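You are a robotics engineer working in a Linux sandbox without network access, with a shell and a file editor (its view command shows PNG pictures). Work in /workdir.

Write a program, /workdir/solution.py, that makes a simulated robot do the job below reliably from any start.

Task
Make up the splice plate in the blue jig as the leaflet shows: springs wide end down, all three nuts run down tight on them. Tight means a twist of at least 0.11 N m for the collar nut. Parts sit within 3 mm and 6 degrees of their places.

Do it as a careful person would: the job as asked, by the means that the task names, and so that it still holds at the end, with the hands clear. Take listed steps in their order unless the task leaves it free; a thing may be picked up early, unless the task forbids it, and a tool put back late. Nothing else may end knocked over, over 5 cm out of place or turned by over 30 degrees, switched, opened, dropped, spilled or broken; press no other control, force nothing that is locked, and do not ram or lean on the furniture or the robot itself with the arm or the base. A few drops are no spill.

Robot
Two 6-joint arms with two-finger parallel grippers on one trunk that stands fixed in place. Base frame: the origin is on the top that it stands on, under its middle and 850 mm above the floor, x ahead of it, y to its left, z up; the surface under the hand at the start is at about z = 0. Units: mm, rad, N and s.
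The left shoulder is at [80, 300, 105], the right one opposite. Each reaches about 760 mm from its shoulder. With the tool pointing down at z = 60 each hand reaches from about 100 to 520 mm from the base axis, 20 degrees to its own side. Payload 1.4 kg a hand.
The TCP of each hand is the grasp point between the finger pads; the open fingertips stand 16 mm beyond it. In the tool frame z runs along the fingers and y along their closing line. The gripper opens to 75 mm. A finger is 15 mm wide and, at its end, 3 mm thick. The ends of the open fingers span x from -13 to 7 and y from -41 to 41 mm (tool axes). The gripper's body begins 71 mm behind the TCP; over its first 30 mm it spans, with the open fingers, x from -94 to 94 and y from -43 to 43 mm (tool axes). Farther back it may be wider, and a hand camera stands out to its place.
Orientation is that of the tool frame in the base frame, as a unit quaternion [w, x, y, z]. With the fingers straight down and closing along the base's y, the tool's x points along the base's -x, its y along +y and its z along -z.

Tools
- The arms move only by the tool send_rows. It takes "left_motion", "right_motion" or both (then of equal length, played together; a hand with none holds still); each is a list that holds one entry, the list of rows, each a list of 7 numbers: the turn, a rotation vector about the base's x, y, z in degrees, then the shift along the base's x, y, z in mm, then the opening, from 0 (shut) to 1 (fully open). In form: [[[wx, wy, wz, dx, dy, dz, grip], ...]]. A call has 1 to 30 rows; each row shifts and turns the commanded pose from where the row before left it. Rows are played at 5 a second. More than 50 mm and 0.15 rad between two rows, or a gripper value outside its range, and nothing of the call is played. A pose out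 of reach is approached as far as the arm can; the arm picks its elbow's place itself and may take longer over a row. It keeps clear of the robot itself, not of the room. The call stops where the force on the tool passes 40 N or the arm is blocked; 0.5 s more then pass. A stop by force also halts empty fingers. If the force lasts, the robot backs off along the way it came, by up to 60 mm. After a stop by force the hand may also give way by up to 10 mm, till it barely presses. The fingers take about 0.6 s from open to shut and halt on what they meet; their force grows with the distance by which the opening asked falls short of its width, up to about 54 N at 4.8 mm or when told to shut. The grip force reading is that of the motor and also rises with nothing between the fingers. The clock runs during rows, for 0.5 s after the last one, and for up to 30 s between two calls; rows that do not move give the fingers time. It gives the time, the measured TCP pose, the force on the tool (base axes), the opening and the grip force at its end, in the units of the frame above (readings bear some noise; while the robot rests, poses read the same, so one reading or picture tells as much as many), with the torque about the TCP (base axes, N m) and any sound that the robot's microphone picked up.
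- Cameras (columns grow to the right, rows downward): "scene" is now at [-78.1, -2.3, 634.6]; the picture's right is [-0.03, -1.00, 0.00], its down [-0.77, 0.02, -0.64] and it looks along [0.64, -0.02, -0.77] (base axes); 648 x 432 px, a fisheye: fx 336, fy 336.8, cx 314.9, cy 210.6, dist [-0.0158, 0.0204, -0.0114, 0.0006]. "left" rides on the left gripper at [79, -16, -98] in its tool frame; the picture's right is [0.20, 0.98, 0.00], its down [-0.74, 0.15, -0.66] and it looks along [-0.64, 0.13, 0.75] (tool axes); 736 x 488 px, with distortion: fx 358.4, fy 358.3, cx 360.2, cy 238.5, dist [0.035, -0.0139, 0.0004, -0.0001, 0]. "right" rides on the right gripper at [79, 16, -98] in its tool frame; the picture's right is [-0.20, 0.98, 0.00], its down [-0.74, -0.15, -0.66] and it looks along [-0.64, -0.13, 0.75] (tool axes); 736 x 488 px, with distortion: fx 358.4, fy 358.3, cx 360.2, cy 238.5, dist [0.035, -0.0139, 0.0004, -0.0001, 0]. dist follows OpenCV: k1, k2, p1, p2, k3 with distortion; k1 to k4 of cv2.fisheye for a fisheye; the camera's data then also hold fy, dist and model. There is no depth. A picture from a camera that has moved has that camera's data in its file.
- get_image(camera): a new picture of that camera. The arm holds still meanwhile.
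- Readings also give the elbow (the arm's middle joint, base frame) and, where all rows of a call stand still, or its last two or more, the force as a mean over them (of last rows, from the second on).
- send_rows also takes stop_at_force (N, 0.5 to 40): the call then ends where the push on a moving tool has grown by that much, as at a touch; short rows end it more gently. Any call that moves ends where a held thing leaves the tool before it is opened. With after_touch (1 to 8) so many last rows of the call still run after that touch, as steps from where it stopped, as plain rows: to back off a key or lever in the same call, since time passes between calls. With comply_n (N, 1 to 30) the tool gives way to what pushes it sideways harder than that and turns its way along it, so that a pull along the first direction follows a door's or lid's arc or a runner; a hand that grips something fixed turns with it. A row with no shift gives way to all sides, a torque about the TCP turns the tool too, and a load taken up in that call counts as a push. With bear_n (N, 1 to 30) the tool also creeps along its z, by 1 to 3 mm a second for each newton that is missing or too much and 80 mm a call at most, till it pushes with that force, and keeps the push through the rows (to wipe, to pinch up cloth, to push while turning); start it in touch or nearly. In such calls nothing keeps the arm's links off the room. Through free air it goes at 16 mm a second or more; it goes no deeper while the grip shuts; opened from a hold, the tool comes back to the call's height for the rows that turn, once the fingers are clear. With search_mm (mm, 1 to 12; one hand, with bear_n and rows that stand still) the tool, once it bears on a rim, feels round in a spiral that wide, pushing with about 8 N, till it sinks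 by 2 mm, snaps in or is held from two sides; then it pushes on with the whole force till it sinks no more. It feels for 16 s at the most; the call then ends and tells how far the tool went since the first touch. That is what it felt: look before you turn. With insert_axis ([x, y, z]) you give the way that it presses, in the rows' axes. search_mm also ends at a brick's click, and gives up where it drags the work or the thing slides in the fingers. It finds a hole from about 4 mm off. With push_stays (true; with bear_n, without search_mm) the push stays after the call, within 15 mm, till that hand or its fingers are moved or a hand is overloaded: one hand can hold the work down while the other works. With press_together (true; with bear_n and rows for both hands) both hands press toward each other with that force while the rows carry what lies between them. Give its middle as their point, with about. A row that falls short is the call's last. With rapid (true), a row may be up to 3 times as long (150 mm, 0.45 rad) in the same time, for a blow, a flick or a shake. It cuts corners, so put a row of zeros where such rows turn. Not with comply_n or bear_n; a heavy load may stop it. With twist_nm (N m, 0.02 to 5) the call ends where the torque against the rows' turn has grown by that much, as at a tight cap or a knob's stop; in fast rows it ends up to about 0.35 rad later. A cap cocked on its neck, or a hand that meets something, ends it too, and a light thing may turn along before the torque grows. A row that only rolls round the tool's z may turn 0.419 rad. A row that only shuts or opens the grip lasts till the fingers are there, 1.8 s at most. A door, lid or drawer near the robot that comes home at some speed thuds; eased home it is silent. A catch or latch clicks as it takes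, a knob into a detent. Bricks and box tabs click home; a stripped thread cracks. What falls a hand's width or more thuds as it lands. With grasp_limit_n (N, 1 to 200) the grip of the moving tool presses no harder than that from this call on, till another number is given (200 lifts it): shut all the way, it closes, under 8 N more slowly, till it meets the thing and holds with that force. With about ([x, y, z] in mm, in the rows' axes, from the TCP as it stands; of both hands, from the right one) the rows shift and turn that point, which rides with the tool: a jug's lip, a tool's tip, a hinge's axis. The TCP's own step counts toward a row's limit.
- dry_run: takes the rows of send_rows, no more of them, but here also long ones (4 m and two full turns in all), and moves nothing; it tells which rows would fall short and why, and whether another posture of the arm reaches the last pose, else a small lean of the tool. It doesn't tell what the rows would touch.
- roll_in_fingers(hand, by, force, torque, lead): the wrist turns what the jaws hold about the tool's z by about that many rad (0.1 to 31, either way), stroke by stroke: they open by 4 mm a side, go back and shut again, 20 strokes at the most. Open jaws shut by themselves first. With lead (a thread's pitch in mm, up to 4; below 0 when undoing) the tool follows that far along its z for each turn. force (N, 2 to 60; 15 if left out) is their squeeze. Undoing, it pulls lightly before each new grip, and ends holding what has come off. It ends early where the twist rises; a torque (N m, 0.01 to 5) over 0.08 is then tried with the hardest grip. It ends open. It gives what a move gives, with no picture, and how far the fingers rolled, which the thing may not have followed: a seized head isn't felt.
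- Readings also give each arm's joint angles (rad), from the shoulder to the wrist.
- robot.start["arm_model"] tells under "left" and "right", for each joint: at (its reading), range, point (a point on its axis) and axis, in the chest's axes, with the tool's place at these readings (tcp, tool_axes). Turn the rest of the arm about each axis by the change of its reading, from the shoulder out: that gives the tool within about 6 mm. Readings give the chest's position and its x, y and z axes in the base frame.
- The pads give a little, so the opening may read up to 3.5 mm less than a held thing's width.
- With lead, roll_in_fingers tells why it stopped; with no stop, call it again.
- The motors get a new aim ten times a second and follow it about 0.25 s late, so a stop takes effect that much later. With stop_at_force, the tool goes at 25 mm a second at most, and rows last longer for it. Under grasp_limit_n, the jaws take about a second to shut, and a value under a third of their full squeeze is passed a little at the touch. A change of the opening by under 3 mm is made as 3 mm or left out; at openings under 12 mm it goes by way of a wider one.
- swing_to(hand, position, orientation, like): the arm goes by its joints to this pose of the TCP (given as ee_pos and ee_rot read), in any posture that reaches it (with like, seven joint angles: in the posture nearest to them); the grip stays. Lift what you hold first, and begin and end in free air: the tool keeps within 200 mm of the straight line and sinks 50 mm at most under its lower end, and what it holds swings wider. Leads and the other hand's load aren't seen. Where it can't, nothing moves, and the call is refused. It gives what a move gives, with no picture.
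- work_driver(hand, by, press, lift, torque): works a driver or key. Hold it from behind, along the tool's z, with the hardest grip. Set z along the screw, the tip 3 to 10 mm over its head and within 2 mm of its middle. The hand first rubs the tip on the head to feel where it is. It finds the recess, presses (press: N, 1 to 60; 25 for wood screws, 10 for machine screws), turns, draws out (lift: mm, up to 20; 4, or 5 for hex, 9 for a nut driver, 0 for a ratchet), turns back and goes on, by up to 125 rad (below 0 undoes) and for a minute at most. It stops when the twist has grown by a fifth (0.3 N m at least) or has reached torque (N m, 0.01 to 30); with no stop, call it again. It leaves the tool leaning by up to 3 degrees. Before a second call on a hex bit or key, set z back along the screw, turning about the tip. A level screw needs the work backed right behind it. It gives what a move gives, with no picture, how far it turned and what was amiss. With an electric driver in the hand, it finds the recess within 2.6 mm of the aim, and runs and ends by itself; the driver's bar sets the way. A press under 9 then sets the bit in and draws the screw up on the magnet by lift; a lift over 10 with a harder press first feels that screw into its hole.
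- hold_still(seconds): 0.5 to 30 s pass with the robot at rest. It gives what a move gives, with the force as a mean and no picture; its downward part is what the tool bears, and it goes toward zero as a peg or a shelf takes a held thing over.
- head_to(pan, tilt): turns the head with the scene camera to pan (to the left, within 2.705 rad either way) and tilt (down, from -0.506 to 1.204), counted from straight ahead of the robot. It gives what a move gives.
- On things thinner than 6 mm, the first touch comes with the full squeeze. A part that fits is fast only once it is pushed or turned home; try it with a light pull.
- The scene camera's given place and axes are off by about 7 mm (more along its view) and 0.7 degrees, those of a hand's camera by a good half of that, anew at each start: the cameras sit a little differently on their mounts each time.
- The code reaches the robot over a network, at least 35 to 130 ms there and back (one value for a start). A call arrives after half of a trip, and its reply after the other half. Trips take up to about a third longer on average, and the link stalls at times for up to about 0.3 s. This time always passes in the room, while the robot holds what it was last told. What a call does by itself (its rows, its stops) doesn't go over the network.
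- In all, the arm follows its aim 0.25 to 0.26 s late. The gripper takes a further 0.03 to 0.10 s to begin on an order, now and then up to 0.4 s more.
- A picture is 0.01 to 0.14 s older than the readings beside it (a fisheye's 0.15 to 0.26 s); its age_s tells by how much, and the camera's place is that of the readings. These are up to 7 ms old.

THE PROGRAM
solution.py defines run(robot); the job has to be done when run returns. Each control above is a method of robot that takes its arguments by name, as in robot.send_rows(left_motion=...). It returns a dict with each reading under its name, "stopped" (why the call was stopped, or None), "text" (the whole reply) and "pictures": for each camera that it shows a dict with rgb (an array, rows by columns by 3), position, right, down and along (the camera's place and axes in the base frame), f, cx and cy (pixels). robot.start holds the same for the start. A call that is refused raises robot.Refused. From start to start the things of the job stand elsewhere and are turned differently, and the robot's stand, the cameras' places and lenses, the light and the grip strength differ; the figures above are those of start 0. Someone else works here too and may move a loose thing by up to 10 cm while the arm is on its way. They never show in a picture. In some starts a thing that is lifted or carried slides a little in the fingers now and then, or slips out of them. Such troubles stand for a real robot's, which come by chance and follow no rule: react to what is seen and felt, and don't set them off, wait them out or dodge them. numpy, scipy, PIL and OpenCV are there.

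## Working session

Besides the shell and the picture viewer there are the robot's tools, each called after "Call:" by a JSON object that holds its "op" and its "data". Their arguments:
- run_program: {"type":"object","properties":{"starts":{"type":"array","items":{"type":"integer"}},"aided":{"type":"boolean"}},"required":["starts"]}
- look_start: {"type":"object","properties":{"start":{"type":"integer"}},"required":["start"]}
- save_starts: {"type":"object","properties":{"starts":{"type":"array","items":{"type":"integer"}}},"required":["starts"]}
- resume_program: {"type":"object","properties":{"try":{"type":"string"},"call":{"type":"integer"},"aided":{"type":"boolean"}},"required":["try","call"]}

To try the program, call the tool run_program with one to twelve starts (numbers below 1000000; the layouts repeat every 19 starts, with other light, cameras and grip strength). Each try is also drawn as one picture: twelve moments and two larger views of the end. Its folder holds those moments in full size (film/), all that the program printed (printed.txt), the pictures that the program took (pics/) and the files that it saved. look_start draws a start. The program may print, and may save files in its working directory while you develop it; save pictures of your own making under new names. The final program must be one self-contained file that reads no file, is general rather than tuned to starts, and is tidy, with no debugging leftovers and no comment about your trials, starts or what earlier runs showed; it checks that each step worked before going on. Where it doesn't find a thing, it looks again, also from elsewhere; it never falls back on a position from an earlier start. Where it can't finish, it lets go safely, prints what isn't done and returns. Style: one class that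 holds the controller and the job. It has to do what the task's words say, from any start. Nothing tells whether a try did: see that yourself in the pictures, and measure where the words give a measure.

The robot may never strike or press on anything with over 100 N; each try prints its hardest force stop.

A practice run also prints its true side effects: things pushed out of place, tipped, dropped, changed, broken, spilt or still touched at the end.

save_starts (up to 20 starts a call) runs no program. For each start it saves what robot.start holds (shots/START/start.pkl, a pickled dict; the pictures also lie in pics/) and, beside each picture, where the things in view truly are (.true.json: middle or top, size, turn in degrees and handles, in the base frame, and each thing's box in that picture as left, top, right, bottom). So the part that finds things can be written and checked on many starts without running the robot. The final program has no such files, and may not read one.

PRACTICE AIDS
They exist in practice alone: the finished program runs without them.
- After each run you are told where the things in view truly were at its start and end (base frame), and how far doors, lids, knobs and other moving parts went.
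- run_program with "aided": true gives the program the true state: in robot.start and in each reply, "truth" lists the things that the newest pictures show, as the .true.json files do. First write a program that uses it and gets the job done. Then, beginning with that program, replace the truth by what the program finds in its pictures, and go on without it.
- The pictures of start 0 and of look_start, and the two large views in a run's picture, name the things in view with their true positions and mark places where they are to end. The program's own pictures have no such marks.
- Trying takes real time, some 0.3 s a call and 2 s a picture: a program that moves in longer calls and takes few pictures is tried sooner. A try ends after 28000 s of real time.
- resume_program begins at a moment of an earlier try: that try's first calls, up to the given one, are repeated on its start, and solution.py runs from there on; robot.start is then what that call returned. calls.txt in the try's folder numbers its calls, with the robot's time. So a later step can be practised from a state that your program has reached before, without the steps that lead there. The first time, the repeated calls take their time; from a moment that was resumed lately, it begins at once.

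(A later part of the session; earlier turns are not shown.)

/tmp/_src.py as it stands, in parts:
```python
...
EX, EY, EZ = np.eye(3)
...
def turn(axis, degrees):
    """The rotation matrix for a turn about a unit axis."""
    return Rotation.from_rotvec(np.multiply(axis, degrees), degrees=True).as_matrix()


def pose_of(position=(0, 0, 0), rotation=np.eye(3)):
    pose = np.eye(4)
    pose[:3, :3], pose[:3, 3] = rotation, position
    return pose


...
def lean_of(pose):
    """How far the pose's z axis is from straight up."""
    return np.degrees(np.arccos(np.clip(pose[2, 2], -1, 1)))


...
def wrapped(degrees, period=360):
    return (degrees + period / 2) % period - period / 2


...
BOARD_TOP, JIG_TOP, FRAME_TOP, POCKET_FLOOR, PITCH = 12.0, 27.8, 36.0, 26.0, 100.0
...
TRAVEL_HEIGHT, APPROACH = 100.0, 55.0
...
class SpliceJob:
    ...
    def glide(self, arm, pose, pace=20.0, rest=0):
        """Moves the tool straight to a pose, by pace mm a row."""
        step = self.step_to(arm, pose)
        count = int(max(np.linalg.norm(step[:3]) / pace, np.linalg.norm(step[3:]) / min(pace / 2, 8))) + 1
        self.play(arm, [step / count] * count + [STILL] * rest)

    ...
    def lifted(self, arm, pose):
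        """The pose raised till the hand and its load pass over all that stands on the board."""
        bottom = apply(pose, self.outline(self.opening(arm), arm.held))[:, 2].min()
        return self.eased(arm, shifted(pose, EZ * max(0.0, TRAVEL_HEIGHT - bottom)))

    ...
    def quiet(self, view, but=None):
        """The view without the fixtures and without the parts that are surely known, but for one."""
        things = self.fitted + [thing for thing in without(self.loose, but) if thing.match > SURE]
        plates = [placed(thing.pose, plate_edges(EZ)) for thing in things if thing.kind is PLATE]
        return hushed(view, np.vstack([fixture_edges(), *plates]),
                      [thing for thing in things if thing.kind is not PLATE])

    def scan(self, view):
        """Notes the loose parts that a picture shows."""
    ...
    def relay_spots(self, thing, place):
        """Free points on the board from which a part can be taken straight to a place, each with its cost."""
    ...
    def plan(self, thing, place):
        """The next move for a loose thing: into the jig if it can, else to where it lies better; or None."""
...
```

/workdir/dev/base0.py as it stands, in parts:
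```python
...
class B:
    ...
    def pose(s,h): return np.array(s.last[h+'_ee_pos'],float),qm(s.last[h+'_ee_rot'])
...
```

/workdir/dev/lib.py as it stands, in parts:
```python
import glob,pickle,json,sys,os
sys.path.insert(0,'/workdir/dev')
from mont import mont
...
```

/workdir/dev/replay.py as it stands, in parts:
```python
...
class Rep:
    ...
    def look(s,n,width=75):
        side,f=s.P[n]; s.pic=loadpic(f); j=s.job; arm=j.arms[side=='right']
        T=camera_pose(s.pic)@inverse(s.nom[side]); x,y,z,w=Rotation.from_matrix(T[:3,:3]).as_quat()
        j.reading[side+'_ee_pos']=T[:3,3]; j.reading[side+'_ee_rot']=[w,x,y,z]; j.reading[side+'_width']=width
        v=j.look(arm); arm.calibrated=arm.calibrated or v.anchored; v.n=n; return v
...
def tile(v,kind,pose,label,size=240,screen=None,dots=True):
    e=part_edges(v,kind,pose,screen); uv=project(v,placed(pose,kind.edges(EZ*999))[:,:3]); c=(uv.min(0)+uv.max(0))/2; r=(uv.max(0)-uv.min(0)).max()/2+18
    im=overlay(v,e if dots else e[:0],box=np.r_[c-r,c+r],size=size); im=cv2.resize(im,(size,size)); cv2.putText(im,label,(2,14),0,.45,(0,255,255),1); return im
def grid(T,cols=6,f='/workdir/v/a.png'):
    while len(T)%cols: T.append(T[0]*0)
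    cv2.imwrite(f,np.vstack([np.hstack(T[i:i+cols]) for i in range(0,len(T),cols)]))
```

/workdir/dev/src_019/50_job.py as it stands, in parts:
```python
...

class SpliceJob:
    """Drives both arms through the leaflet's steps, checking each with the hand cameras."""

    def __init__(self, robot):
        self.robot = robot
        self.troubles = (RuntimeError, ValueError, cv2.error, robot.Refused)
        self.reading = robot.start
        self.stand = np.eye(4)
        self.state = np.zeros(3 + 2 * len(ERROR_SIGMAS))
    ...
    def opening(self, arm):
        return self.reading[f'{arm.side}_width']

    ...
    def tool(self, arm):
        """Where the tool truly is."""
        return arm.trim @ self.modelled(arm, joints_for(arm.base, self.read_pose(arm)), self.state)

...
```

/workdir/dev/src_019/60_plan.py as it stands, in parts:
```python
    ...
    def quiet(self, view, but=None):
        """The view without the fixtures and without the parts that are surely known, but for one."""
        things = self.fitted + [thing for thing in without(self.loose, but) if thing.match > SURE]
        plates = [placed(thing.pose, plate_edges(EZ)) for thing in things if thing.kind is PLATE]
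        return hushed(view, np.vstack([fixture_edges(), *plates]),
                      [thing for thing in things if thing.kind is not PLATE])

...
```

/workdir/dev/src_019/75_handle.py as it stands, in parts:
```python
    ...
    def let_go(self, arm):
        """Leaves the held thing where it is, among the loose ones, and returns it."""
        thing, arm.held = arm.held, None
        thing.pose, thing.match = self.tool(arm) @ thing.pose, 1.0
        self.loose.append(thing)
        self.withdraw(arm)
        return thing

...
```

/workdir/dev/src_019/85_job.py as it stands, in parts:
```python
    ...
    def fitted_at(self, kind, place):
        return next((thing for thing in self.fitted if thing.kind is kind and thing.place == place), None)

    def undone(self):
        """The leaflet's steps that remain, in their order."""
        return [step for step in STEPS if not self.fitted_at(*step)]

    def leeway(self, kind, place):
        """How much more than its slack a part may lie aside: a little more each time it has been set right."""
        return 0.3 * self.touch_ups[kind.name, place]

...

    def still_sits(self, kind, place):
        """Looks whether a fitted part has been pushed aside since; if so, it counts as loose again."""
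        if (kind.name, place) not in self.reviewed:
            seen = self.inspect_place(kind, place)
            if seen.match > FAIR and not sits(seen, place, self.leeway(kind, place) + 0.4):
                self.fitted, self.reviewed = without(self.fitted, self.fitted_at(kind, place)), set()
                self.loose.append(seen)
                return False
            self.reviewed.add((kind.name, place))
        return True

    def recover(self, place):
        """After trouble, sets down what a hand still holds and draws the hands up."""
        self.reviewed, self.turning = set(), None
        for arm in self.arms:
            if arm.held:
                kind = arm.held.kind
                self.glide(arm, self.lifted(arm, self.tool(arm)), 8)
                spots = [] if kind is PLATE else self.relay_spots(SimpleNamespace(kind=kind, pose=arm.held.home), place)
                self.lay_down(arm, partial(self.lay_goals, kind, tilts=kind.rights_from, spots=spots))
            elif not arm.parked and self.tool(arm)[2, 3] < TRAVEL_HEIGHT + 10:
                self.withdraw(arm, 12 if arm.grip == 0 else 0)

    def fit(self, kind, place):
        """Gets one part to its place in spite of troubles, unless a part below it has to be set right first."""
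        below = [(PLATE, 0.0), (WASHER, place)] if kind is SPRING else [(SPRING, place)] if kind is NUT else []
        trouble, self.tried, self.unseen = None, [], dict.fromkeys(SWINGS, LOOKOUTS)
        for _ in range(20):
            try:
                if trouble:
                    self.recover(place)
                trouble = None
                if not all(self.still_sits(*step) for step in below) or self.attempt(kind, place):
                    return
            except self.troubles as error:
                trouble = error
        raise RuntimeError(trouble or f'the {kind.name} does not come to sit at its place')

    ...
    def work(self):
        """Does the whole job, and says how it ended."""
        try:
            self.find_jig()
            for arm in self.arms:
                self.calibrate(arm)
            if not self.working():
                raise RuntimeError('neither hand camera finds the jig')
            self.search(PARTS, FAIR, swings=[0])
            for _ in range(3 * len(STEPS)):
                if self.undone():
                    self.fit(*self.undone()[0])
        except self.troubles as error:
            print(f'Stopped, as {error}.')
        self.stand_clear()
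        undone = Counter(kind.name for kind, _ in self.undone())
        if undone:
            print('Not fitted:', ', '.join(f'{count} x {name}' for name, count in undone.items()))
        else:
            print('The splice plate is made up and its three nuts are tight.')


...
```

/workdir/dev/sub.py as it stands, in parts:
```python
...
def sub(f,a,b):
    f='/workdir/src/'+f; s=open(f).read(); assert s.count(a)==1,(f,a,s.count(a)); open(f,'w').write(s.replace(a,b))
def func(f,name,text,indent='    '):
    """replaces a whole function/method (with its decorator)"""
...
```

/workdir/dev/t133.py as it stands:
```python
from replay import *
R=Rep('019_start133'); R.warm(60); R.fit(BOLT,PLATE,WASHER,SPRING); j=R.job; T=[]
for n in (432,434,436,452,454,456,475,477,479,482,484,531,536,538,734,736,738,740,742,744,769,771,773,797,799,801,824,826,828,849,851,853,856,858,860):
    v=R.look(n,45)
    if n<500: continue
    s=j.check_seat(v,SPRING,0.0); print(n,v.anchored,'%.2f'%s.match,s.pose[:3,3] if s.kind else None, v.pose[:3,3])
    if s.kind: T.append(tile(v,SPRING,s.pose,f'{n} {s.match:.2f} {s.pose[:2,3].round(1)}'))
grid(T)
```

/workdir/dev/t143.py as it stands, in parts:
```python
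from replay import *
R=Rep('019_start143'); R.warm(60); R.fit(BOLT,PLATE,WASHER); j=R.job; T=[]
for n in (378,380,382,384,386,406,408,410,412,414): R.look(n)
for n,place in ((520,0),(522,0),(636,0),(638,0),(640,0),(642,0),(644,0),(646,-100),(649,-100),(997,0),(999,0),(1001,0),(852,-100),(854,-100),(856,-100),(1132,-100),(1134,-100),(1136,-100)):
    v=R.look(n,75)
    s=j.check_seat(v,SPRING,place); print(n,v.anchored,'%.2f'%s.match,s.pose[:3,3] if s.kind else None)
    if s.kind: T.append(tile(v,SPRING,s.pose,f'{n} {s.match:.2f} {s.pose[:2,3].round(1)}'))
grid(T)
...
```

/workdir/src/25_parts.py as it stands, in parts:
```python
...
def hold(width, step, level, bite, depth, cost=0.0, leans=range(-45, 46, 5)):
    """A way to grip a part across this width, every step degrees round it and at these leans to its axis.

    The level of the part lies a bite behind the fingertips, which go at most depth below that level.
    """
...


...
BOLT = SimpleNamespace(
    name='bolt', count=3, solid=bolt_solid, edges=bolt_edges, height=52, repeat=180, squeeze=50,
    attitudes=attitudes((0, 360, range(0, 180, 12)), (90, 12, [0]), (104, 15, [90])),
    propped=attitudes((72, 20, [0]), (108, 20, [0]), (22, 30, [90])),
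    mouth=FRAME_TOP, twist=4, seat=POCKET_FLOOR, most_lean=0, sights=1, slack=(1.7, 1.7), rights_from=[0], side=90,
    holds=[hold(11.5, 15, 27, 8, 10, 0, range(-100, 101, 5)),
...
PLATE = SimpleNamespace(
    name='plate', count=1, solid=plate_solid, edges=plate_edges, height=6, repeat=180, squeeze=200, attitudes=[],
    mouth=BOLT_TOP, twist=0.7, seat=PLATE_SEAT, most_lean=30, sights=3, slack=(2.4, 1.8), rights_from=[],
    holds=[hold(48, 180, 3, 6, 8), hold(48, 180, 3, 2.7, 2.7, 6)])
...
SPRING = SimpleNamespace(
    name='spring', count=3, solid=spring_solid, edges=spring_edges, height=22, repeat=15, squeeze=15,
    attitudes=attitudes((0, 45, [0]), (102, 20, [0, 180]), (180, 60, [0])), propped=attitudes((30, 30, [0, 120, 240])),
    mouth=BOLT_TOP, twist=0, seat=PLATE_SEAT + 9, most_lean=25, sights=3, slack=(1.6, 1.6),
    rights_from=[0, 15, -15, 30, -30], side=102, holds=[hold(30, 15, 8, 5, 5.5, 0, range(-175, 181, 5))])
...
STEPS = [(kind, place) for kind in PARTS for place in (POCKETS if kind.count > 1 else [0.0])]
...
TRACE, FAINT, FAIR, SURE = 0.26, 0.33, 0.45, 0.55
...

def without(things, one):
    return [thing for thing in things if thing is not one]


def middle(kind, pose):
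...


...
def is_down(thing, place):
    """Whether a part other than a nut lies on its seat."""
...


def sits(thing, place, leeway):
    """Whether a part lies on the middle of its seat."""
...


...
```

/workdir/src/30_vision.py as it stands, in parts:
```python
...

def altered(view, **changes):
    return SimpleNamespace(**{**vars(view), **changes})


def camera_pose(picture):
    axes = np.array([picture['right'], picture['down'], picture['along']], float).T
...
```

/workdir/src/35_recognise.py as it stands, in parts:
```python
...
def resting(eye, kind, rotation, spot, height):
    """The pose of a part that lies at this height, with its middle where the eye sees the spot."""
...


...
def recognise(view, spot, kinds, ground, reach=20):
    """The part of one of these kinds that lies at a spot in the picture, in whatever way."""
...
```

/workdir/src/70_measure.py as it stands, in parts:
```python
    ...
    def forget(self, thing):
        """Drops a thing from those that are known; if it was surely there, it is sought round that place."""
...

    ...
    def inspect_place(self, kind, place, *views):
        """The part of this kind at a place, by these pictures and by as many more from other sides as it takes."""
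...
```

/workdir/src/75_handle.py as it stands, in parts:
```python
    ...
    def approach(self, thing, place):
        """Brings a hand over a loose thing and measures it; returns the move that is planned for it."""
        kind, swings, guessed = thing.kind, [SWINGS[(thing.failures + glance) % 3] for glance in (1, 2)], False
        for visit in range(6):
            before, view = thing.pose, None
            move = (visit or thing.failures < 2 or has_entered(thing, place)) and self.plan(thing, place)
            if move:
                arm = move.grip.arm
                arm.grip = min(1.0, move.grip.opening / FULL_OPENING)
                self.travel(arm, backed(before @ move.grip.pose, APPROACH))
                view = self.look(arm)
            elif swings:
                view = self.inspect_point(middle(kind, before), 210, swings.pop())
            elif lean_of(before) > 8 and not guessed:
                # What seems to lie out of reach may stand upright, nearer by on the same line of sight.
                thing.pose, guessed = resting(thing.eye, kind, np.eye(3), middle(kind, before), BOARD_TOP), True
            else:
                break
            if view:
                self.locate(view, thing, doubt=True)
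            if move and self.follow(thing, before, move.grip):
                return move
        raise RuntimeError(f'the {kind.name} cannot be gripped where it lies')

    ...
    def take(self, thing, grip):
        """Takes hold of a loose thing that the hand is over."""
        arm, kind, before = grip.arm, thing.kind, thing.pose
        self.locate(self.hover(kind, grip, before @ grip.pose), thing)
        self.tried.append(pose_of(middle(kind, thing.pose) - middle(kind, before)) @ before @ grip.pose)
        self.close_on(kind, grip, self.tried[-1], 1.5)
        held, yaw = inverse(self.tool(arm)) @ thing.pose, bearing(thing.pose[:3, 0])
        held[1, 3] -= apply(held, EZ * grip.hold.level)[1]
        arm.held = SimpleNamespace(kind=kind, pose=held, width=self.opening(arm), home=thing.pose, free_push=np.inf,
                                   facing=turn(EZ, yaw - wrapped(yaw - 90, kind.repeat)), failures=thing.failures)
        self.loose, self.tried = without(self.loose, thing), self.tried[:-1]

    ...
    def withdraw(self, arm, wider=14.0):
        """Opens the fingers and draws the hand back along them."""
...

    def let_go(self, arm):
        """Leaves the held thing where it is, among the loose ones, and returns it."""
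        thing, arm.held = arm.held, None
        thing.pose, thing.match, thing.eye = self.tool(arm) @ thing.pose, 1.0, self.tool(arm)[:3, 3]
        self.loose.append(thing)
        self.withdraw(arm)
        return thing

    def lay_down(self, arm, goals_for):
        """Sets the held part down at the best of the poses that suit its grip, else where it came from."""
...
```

```bash
cd /workdir/dev; cat > /tmp/ed2.py <<'E'
import sys; sys.path.insert(0,'/workdir/dev')
from sub import *
sub('75_handle.py','for glance in (1, 2)], False','for glance in (0, 2)], False')
sub('75_handle.py','thing.pose, thing.match, thing.eye = self.tool(arm) @ thing.pose, 1.0, self.tool(arm)[:3, 3]','thing.pose, thing.match = self.tool(arm) @ thing.pose, 1.0')
sub('75_handle.py','''        arm.held = SimpleNamespace(kind=kind, pose=held, width=self.opening(arm), home=thing.pose, free_push=np.inf,
                                   facing=turn(EZ, yaw - wrapped(yaw - 90, kind.repeat)), failures=thing.failures)
''','''        arm.held = altered(thing, pose=held, width=self.opening(arm), home=thing.pose, free_push=np.inf,
                           facing=turn(EZ, yaw - wrapped(yaw - 90, kind.repeat)))
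''')
sub('30_vision.py','''def altered(view, **changes):
    return SimpleNamespace(**{**vars(view), **changes})


''','')
sub('25_parts.py','''def without(things, one):''','''def altered(record, **changes):
    return SimpleNamespace(**{**vars(record), **changes})


def without(things, one):''')
func('85_job.py','still_sits','''
    def still_sits(self, kind, place):
        """Looks, once, whether a fitted part has been moved since; if so, it counts as loose again."""
        if (kind.name, place) in self.reviewed:
            return True
        seen, fitted = self.inspect_place(kind, place), self.fitted_at(kind, place)
        self.reviewed.add((kind.name, place))
        if seen.match > FAIR and not sits(seen, place, self.leeway(kind, place) + 0.4):
            self.loose.append(seen)
        elif kind is SPRING and seen.match < FAINT:
            self.forget(fitted)
        else:
            return True
        self.fitted = without(self.fitted, fitted)
        return False
''')
func('85_job.py','recover','''
    def recover(self, place):
        """After trouble, sets down what a hand still holds and draws the hands up."""
        self.turning = None
        for arm in self.arms:
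            if arm.held:
                kind, before = arm.held.kind, altered(arm.held, pose=arm.held.home)
                if is_down(before, place):
                    self.let_go(arm)
                    continue
                self.glide(arm, self.lifted(arm, self.tool(arm)), 8)
                spots = [] if kind is PLATE else self.relay_spots(before, place)
                self.lay_down(arm, partial(self.lay_goals, kind, tilts=kind.rights_from, spots=spots))
            elif not arm.parked and self.tool(arm)[2, 3] < TRAVEL_HEIGHT + 10:
                self.withdraw(arm, 12 if arm.grip == 0 else 0)
''')
sub('85_job.py','''        for _ in range(20):
            try:''','''        for _ in range(20):
            if self.reading['time_s'] > PATIENCE:
                break
            try:''')
sub('85_job.py','''            for _ in range(3 * len(STEPS)):
                if self.undone():
                    self.fit(*self.undone()[0])
''','''            while self.undone():
                self.fit(*self.undone()[0])
''')
sub('50_job.py','''class SpliceJob:''','''# After so many seconds no further attempt is begun.
PATIENCE = 3800.0


class SpliceJob:''')
E
python /tmp/ed2.py; python names.py; grep -n "direct" ../src/*.py | head -20; cat fake.py | head -50
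```

```text
undefined set()
unused {'__init__', '_view', '_eye', '_'}
self.? set()
attrs never read {None}
long []
../src/20_shapes.py:2:# An edge list has a row for each point on an edge: its place and the edge's direction there.
../src/25_parts.py:73:    """The ways a part may lie, from (tilt, step between the tilt's directions, turns about its own axis)."""
../src/25_parts.py:74:    return [[turn(EZ, direction) @ turn(EX, tilt) @ turn(EZ, own) for direction in range(0, 360, step) for own in turns]
../src/30_vision.py:97:    """How well the edges in sight match the picture: in the mean, and in their worst direction."""
../src/30_vision.py:110:    With a shade map the edge must be a step of that map, down toward the right of its direction.
../src/35_recognise.py:2:    """Points about the board where the picture has strong edges in all directions, the busiest first."""
../src/60_plan.py:75:        """A pose near the arm's own base, in the same direction and with the same roll."""
../src/65_moves.py:66:        return best[1] and SimpleNamespace(grip=best[1], goals_for=goals_for, direct=False)
../src/65_moves.py:87:    def direct_move(self, thing, place):
../src/65_moves.py:106:                if strain < np.inf and self.direct_move(thing, place):
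../src/65_moves.py:154:        move = (lean_of(thing.pose) < 8 or kind in (PLATE, WASHER)) and self.direct_move(thing, place)
../src/65_moves.py:156:            move.direct = True
../src/85_job.py:43:        if not move.direct:
# a kinematic stand-in for the robot, to catch plain coding errors offline
from ck import *
class Fake:
    Refused=KeyError
    def __init__(s,job,pic): s.r=dict(job.reading); s.pic=pic; s.width=30; s.n=0; s.floor=-99
    def send_rows(s,**k):
        s.n+=1
        for side in('left','right'):
            for row in k.get(side+'_motion',[[]])[0]:
                assert np.linalg.norm(row[3:6])<=50 and 0<=row[6]<=1
                q=s.r[side+'_ee_rot']; R=turn(row[:3],1)@qm(q); x,y,z,w=Rotation.from_matrix(R).as_quat(); s.r[side+'_ee_rot']=[w,x,y,z]
                s.r[side+'_ee_pos']=np.add(s.r[side+'_ee_pos'],row[3:6]); s.r[side+'_width']=row[6]*75 if row[6] else s.width
        s.r['stopped']=None; return dict(s.r)
    def get_image(s,camera): return {'pictures':{camera:s.pic}}
if __name__=='__main__':
    run='015_start57'; pic=loadpic(recs('/workdir/runs/'+run)[-1]['file']); pic['rgb']=np.zeros_like(pic['rgb'])+100
    for kind,tag,w in ((SPRING,'nut100',30),(WASHER,'spring100',36)):
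      for place in POCKETS:
        for off in ((3,0),(2,2),(0,-3),(-2,2)):
            job=load(run,tag); job.robot=Fake(job,pic); job.robot.width=w; job.troubles=(RuntimeError,); job.lost_at={}; job.turning=None; job.touch_ups=Counter(); job.reviewed=set()
            ring=job.fitted_at(kind,place); job.fitted=without(job.fitted,ring); ring.pose=pose_of((off[0],place+off[1],kind.seat)); job.loose.append(ring)
            co=job.close_on
            def spy(kind,grip,goal,within): print(kind.name,place,off,grip.arm.side,'lean',grip.lean,'line',goal[:2,1],goal[:3,3],grip.opening,end=' '); co(kind,grip,goal,within)
            job.close_on=spy
            try: job.attempt(kind,place)
            except RuntimeError as e: print('->',e,job.robot.n)
```

```bash
cd /workdir/dev; python - <<'E'
from sub import *
sub('85_job.py','''PATIENCE:
                break''','''PATIENCE:
                raise RuntimeError(trouble or 'the job has taken too long')''')
E
export OMP_NUM_THREADS=1 OPENBLAS_NUM_THREADS=1
(python t143.py > /tmp/o143.txt 2>&1 &) 
cat > t138d.py <<'E'
from replay import *
import time
R=Rep('019_start138'); j=R.job; V={}
for n in R.P:
    V[n]=R.look(n,75 if n<55 else 30)
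    if n in(32,35,38,41,44,47,50,53): j.scan(V[n])
print([(t.kind.name,middle(t.kind,t.pose).round(),round(lean_of(t.pose)),round(t.match,2)) for t in j.loose if t.kind is BOLT])
j.loose=[t for t in j.loose if t.kind is not BOLT]
j.fitted=[SimpleNamespace(kind=BOLT,place=p,pose=pose_of((0,p,26),turn(EZ,90))) for p in (100,0)]
for n in (35,41,178):
    v=V[n]
    for p in ((161,327,38),(175,335,30),(190,345,25)):
        b=recognise(j.quiet(v),np.array(p,float),[BOLT],j.ground,16)
        if not b.kind: continue
        up=altered(b,pose=resting(b.eye,BOLT,np.eye(3),middle(BOLT,b.pose),BOARD_TOP)); L=j.loose; j.loose=L+[up]; m=j.plan(up,-100.); j.loose=L
        print(n,'%.2f'%b.match,middle(BOLT,b.pose).round(),round(lean_of(b.pose)),'-> up',middle(BOLT,up.pose).round(),m and (m.grip.lean,m.grip.hold.level))
E
python t138d.py; sleep 20; cat /tmp/o143.txt
```

```text
[('bolt', array([-56., 202.,  38.]), 0, np.float64(0.54)), ('bolt', array([-57., 338.,  38.]), 2, np.float64(0.57)), ('bolt', array([208., 359.,  25.]), 104, np.float64(0.57)), ('bolt', array([163., 328.,  38.]), 0, np.float64(0.41))]
35 0.48 [162. 329.  38.] 0 -> up [162. 329.  38.] (50, 41)
35 0.48 [161. 329.  38.] 0 -> up [162. 329.  38.] (50, 41)
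35 0.48 [162. 329.  38.] 0 -> up [162. 329.  38.] (50, 41)
41 0.54 [163. 328.  38.] 0 -> up [163. 328.  38.] (50, 41)
41 0.54 [163. 328.  38.] 0 -> up [163. 328.  38.] (50, 41)
41 0.54 [163. 328.  38.] 0 -> up [163. 328.  38.] (50, 41)
178 0.46 [164. 328.  38.] 0 -> up [164. 328.  38.] (50, 41)
178 0.46 [163. 328.  38.] 0 -> up [164. 328.  38.] (50, 41)
178 0.45 [164. 328.  38.] 0 -> up [164. 328.  38.] (50, 41)
520 True 0.00 None
522 True 0.00 None
636 True 0.00 None
638 True 0.00 None
640 True 0.00 None
642 True 0.00 None
644 True 0.00 None
646 True 0.00 None
649 True 0.00 None
997 True 0.00 None
999 True 0.00 None
1001 True 0.00 None
852 True 0.72 [  0.79 -99.77  46.  ]
854 True 0.78 [   0.3  -100.29   46.  ]
856 True 0.62 [  -0.2  -100.22   46.  ]
1132 True 0.78 [   2.29 -100.43   46.  ]
1134 True 0.61 [   0.68 -100.54   46.  ]
1136 False 0.71 [  1.76 -99.97  46.  ]
(378, 380, 382) [('0.76', [1.2, -0.7]), ('0.77', [1.1, -0.7]), ('0.79', [1.7, -2.0])] [ 1.04 -1.37]
(406, 408, 410) [('0.75', [1.1, -0.8]), ('0.80', [1.5, -0.6]), ('0.76', [1.7, -2.1])] [ 1.11 -1.53]
(541, 543, 545) [('0.76', [1.2, -0.7]), ('0.79', [1.2, -0.6]), ('0.66', [1.7, -2.4])] [ 1.01 -1.65]
(569, 571, 573) [('0.89', [-0.4, 0.6]), ('0.74', [-0.4, 1.2]), ('0.72', [-0.4, 1.0])] [-0.43  0.96]
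(596, 598, 600) [('0.86', [0.6, -1.6]), ('0.81', [0.5, -1.4]), ('0.72', [0.5, -1.4])] [ 0.52 -1.4 ]
(624, 626, 628) [('0.88', [-0.6, -1.7]), ('0.80', [-0.6, -1.5]), ('0.76', [-0.8, -1.5])] [-0.69 -1.47]
(630, 632, 634) [('0.81', [-0.7, -1.4]), ('0.79', [-0.7, -1.5]), ('0.75', [-0.7, -1.7])] [-0.7  -1.61]
(672, 675, 677) [('0.81', [-0.6, -1.4]), ('0.80', [-0.7, -1.5]), ('0.83', [-0.7, -1.8])] [-0.68 -1.66]
(702, 704, 706) [('0.83', [-0.6, -1.4]), ('0.76', [-0.7, -1.6]), ('0.81', [-0.8, -2.1])] [-0.74 -1.93]
(733, 735, 737) [('0.83', [-0.6, -1.4]), ('0.81', [-0.7, -1.5]), ('0.81', [-0.7, -1.7])] [-0.68 -1.6 ]
(762, 764, 766) [('0.82', [-0.6, -1.4]), ('0.79', [-0.7, -1.5]), ('0.82', [-0.7, -2.0])] [-0.73 -1.81]
(1138, 1140, 1142) [('0.75', [0.2, -1.5]), ('0.59', [0.0, -1.9]), ('0.67', [0.1, -2.1])] [ 0.09 -1.98]
```

```bash
cd /workdir/dev; export OMP_NUM_THREADS=1 OPENBLAS_NUM_THREADS=1
cat > t138d.py <<'E'
from replay import *
import time
R=Rep('019_start138'); j=R.job; V={}; T=[]
for n in R.P:
    V[n]=R.look(n,75 if n<55 else 30)
    if n in(32,35,38,41,44,47,50,53):
        j.scan(V[n]); print(n,[(middle(t.kind,t.pose).round().tolist(),round(lean_of(t.pose)),round(float(t.match),2)) for t in j.loose if t.kind is BOLT and t.pose[0,3]>100])
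B=[t for t in j.loose if t.kind is BOLT and t.pose[0,3]>100]
j.loose=[t for t in j.loose if t.kind is not BOLT]+B
j.fitted=[SimpleNamespace(kind=BOLT,place=p,pose=pose_of((0,p,26),turn(EZ,90))) for p in (100,0)]
for a in j.arms: a.trim=np.eye(4)
for b in B:
    m=j.plan(b,-100.); print('plan',m and (m.grip.lean,m.grip.hold.level))
    p=b.pose; b.pose=resting(b.eye,BOLT,np.eye(3),middle(BOLT,b.pose),BOARD_TOP); m=j.plan(b,-100.)
    print(b.eye,'%.2f'%b.match,middle(BOLT,p).round(),round(lean_of(p)),'-> up',middle(BOLT,b.pose).round(),m and (m.grip.lean,m.grip.hold.level)); b.pose=p
    for n in (35,38,41,178): T.append(tile(V[n],BOLT,p,str(n),300))
grid(T,4)
print(sorted(R.P)[-12:])
E
python t138d.py; cat /workdir/runs/019_start138/printed.txt; tail -22 /workdir/runs/019_start138/calls.txt | cut -c1-160
```

```text
32 []
35 []
38 [([208.0, 359.0, 25.0], 104, 0.57)]
41 [([208.0, 359.0, 25.0], 104, 0.57), ([163.0, 328.0, 38.0], 0, 0.41)]
44 [([208.0, 359.0, 25.0], 104, 0.57), ([163.0, 328.0, 38.0], 0, 0.41)]
47 [([208.0, 359.0, 25.0], 104, 0.57), ([163.0, 328.0, 38.0], 0, 0.41)]
50 [([208.0, 359.0, 25.0], 104, 0.57), ([163.0, 328.0, 38.0], 0, 0.41)]
53 [([208.0, 359.0, 25.0], 104, 0.57), ([163.0, 328.0, 38.0], 0, 0.41)]
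plan None
[ 13.63 221.68 147.83] 0.57 [208. 359.  25.] 104 -> up [187. 344.  38.] (55, 41)
plan (50, 41)
[ 11.48 175.05 138.85] 0.41 [163. 328.  38.] 0 -> up [163. 328.  38.] (50, 41)
[91, 94, 96, 108, 115, 133, 135, 137, 149, 155, 174, 178]
Stopped, as the bolt cannot be gripped where it lies.
Not fitted: 1 x bolt, 1 x plate, 3 x washer, 3 x spring, 3 x nut
138 263.4 s send_rows
139 264.2 s send_rows
140 265.0 s send_rows
141 265.8 s send_rows
142 266.6 s send_rows
143 267.3 s send_rows
144 268.1 s send_rows
145 268.9 s send_rows
146 269.7 s send_rows
147 270.5 s send_rows
148 271.3 s send_rows
149 273.6 s send_rows
150 275.2 s send_rows
151 276.8 s send_rows
152 276.9 s get_image
153 285.2 s send_rows
154 286.4 s send_rows
155 286.5 s get_image
156 290.2 s send_rows
157 291.8 s send_rows
158 293.2 s send_rows
159 327.0 s send_rows
```

View /workdir/v/a.png

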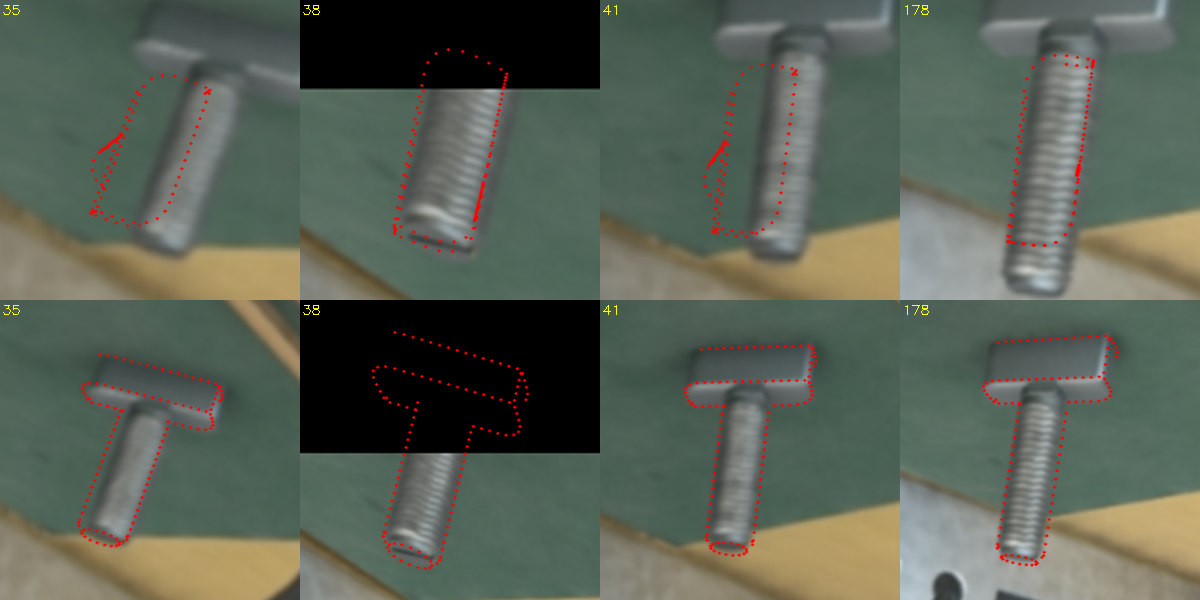

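```bash
cd /workdir/dev; python - <<'E'
from sub import *
sub('60_plan.py','''        things = self.fitted + [thing for thing in without(self.loose, but) if thing.match > SURE]
''','''        things = self.fitted + [one for one in without(self.loose, but) if one.match > SURE and one.failures < 1]
''')
E
export OMP_NUM_THREADS=1 OPENBLAS_NUM_THREADS=1; python names.py; grep -n "SimpleNamespace(kind" ../src/*.py; timeout 300 python fake.py 2>&1 | tail -5 | cut -c1-200; python t133.py | tail -24; ./build.sh dev/e7.py
```

```text
undefined set()
unused {'_', '_eye', '_view', '__init__'}
self.? set()
attrs never read {None}
long []
../src/25_parts.py:125:NOTHING = SimpleNamespace(kind=None, match=0.0)
../src/35_recognise.py:68:    return SimpleNamespace(kind=kind, pose=pose @ inverse(centre), match=match, eye=view.pose[:3, 3], failures=0)
../src/75_handle.py:195:        home = SimpleNamespace(kind=kind, pose=pose_of((0, place, kind.seat)))
../src/80_nuts.py:55:        nut = SimpleNamespace(kind=NUT, pose=self.tool(arm) @ held.pose)
washer 0.0 (0, -3) left lean 0 line [0. 1.] [ 0.   0.  60.8] 55 -> the washer has not stayed at its place 16
washer 0.0 (-2, 2) left lean 0 line [0. 1.] [ 0.   0.  60.8] 55 -> the washer has not stayed at its place 16
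washer -100.0 (2, 2) left lean 0 line [-0.26  0.97] [   0.  -100.    60.8] 55 -> the washer has not stayed at its place 16
washer -100.0 (0, -3) left lean 0 line [-0.26  0.97] [   0.  -100.    60.8] 55 -> the washer has not stayed at its place 16
washer -100.0 (-2, 2) left lean 0 line [-0.26  0.97] [   0.  -100.    60.8] 55 -> the washer has not stayed at its place 16
531 True 0.65 [-0.45 -0.71 46.  ] [ 55.33 -29.14 222.76]
536 True 0.75 [-0.49  0.63 46.  ] [ -0.19  70.33 232.52]
538 True 0.60 [-0.77 -0.24 46.  ] [-65.39 -32.64 229.22]
734 True 0.68 [-1.61  0.43 45.99] [ -1.05  73.42 234.72]
736 True 0.57 [-2.61  0.12 46.  ] [-66.25 -35.61 230.96]
738 True 0.65 [-2.33 -0.23 46.  ] [-61.64  36.41 230.29]
740 True 0.58 [-2.24 -1.54 46.  ] [-22.41 173.51 223.82]
742 True 0.65 [-4.35 -3.01 46.  ] [ -67.96 -124.22  222.87]
744 True 0.63 [-1.64 -0.45 46.  ] [-67.92  33.92 220.53]
769 True 0.72 [-1.17  0.59 46.  ] [-22.67  76.68 203.5 ]
771 True 0.54 [-0.93 -3.16 46.01] [-22.75 173.58 224.81]
773 True 0.68 [-0.59  1.2  46.  ] [ -70.35 -122.77  223.89]
797 True 0.71 [-1.74 -0.38 46.  ] [-21.77  74.34 205.29]
799 True 0.53 [-1.22  0.65 46.  ] [-22.56 173.05 224.85]
801 True 0.67 [-1.02  0.25 46.01] [ -72.75 -120.15  222.71]
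824 True 0.73 [-1.4   0.92 46.01] [-19.38  77.87 206.31]
826 True 0.50 [-1.4   2.08 46.  ] [-22.94 174.08 225.55]
828 True 0.65 [-1.44  0.98 46.01] [ -71.24 -124.07  221.76]
849 True 0.73 [-1.4   0.91 46.  ] [-21.87  75.59 204.04]
851 True 0.50 [-1.69 -1.89 46.01] [-22.94 174.58 225.38]
853 True 0.69 [-1.11  0.62 46.  ] [ -71.91 -121.44  223.14]
856 True 0.64 [-2.    0.67 46.  ] [-27.42 171.86 220.9 ]
858 True 0.65 [-1.59  0.09 46.  ] [ -67.81 -123.76  223.83]
860 True 0.65 [-1.54  0.12 46.  ] [-65.39  35.94 221.3 ]
2297 solution.py
```

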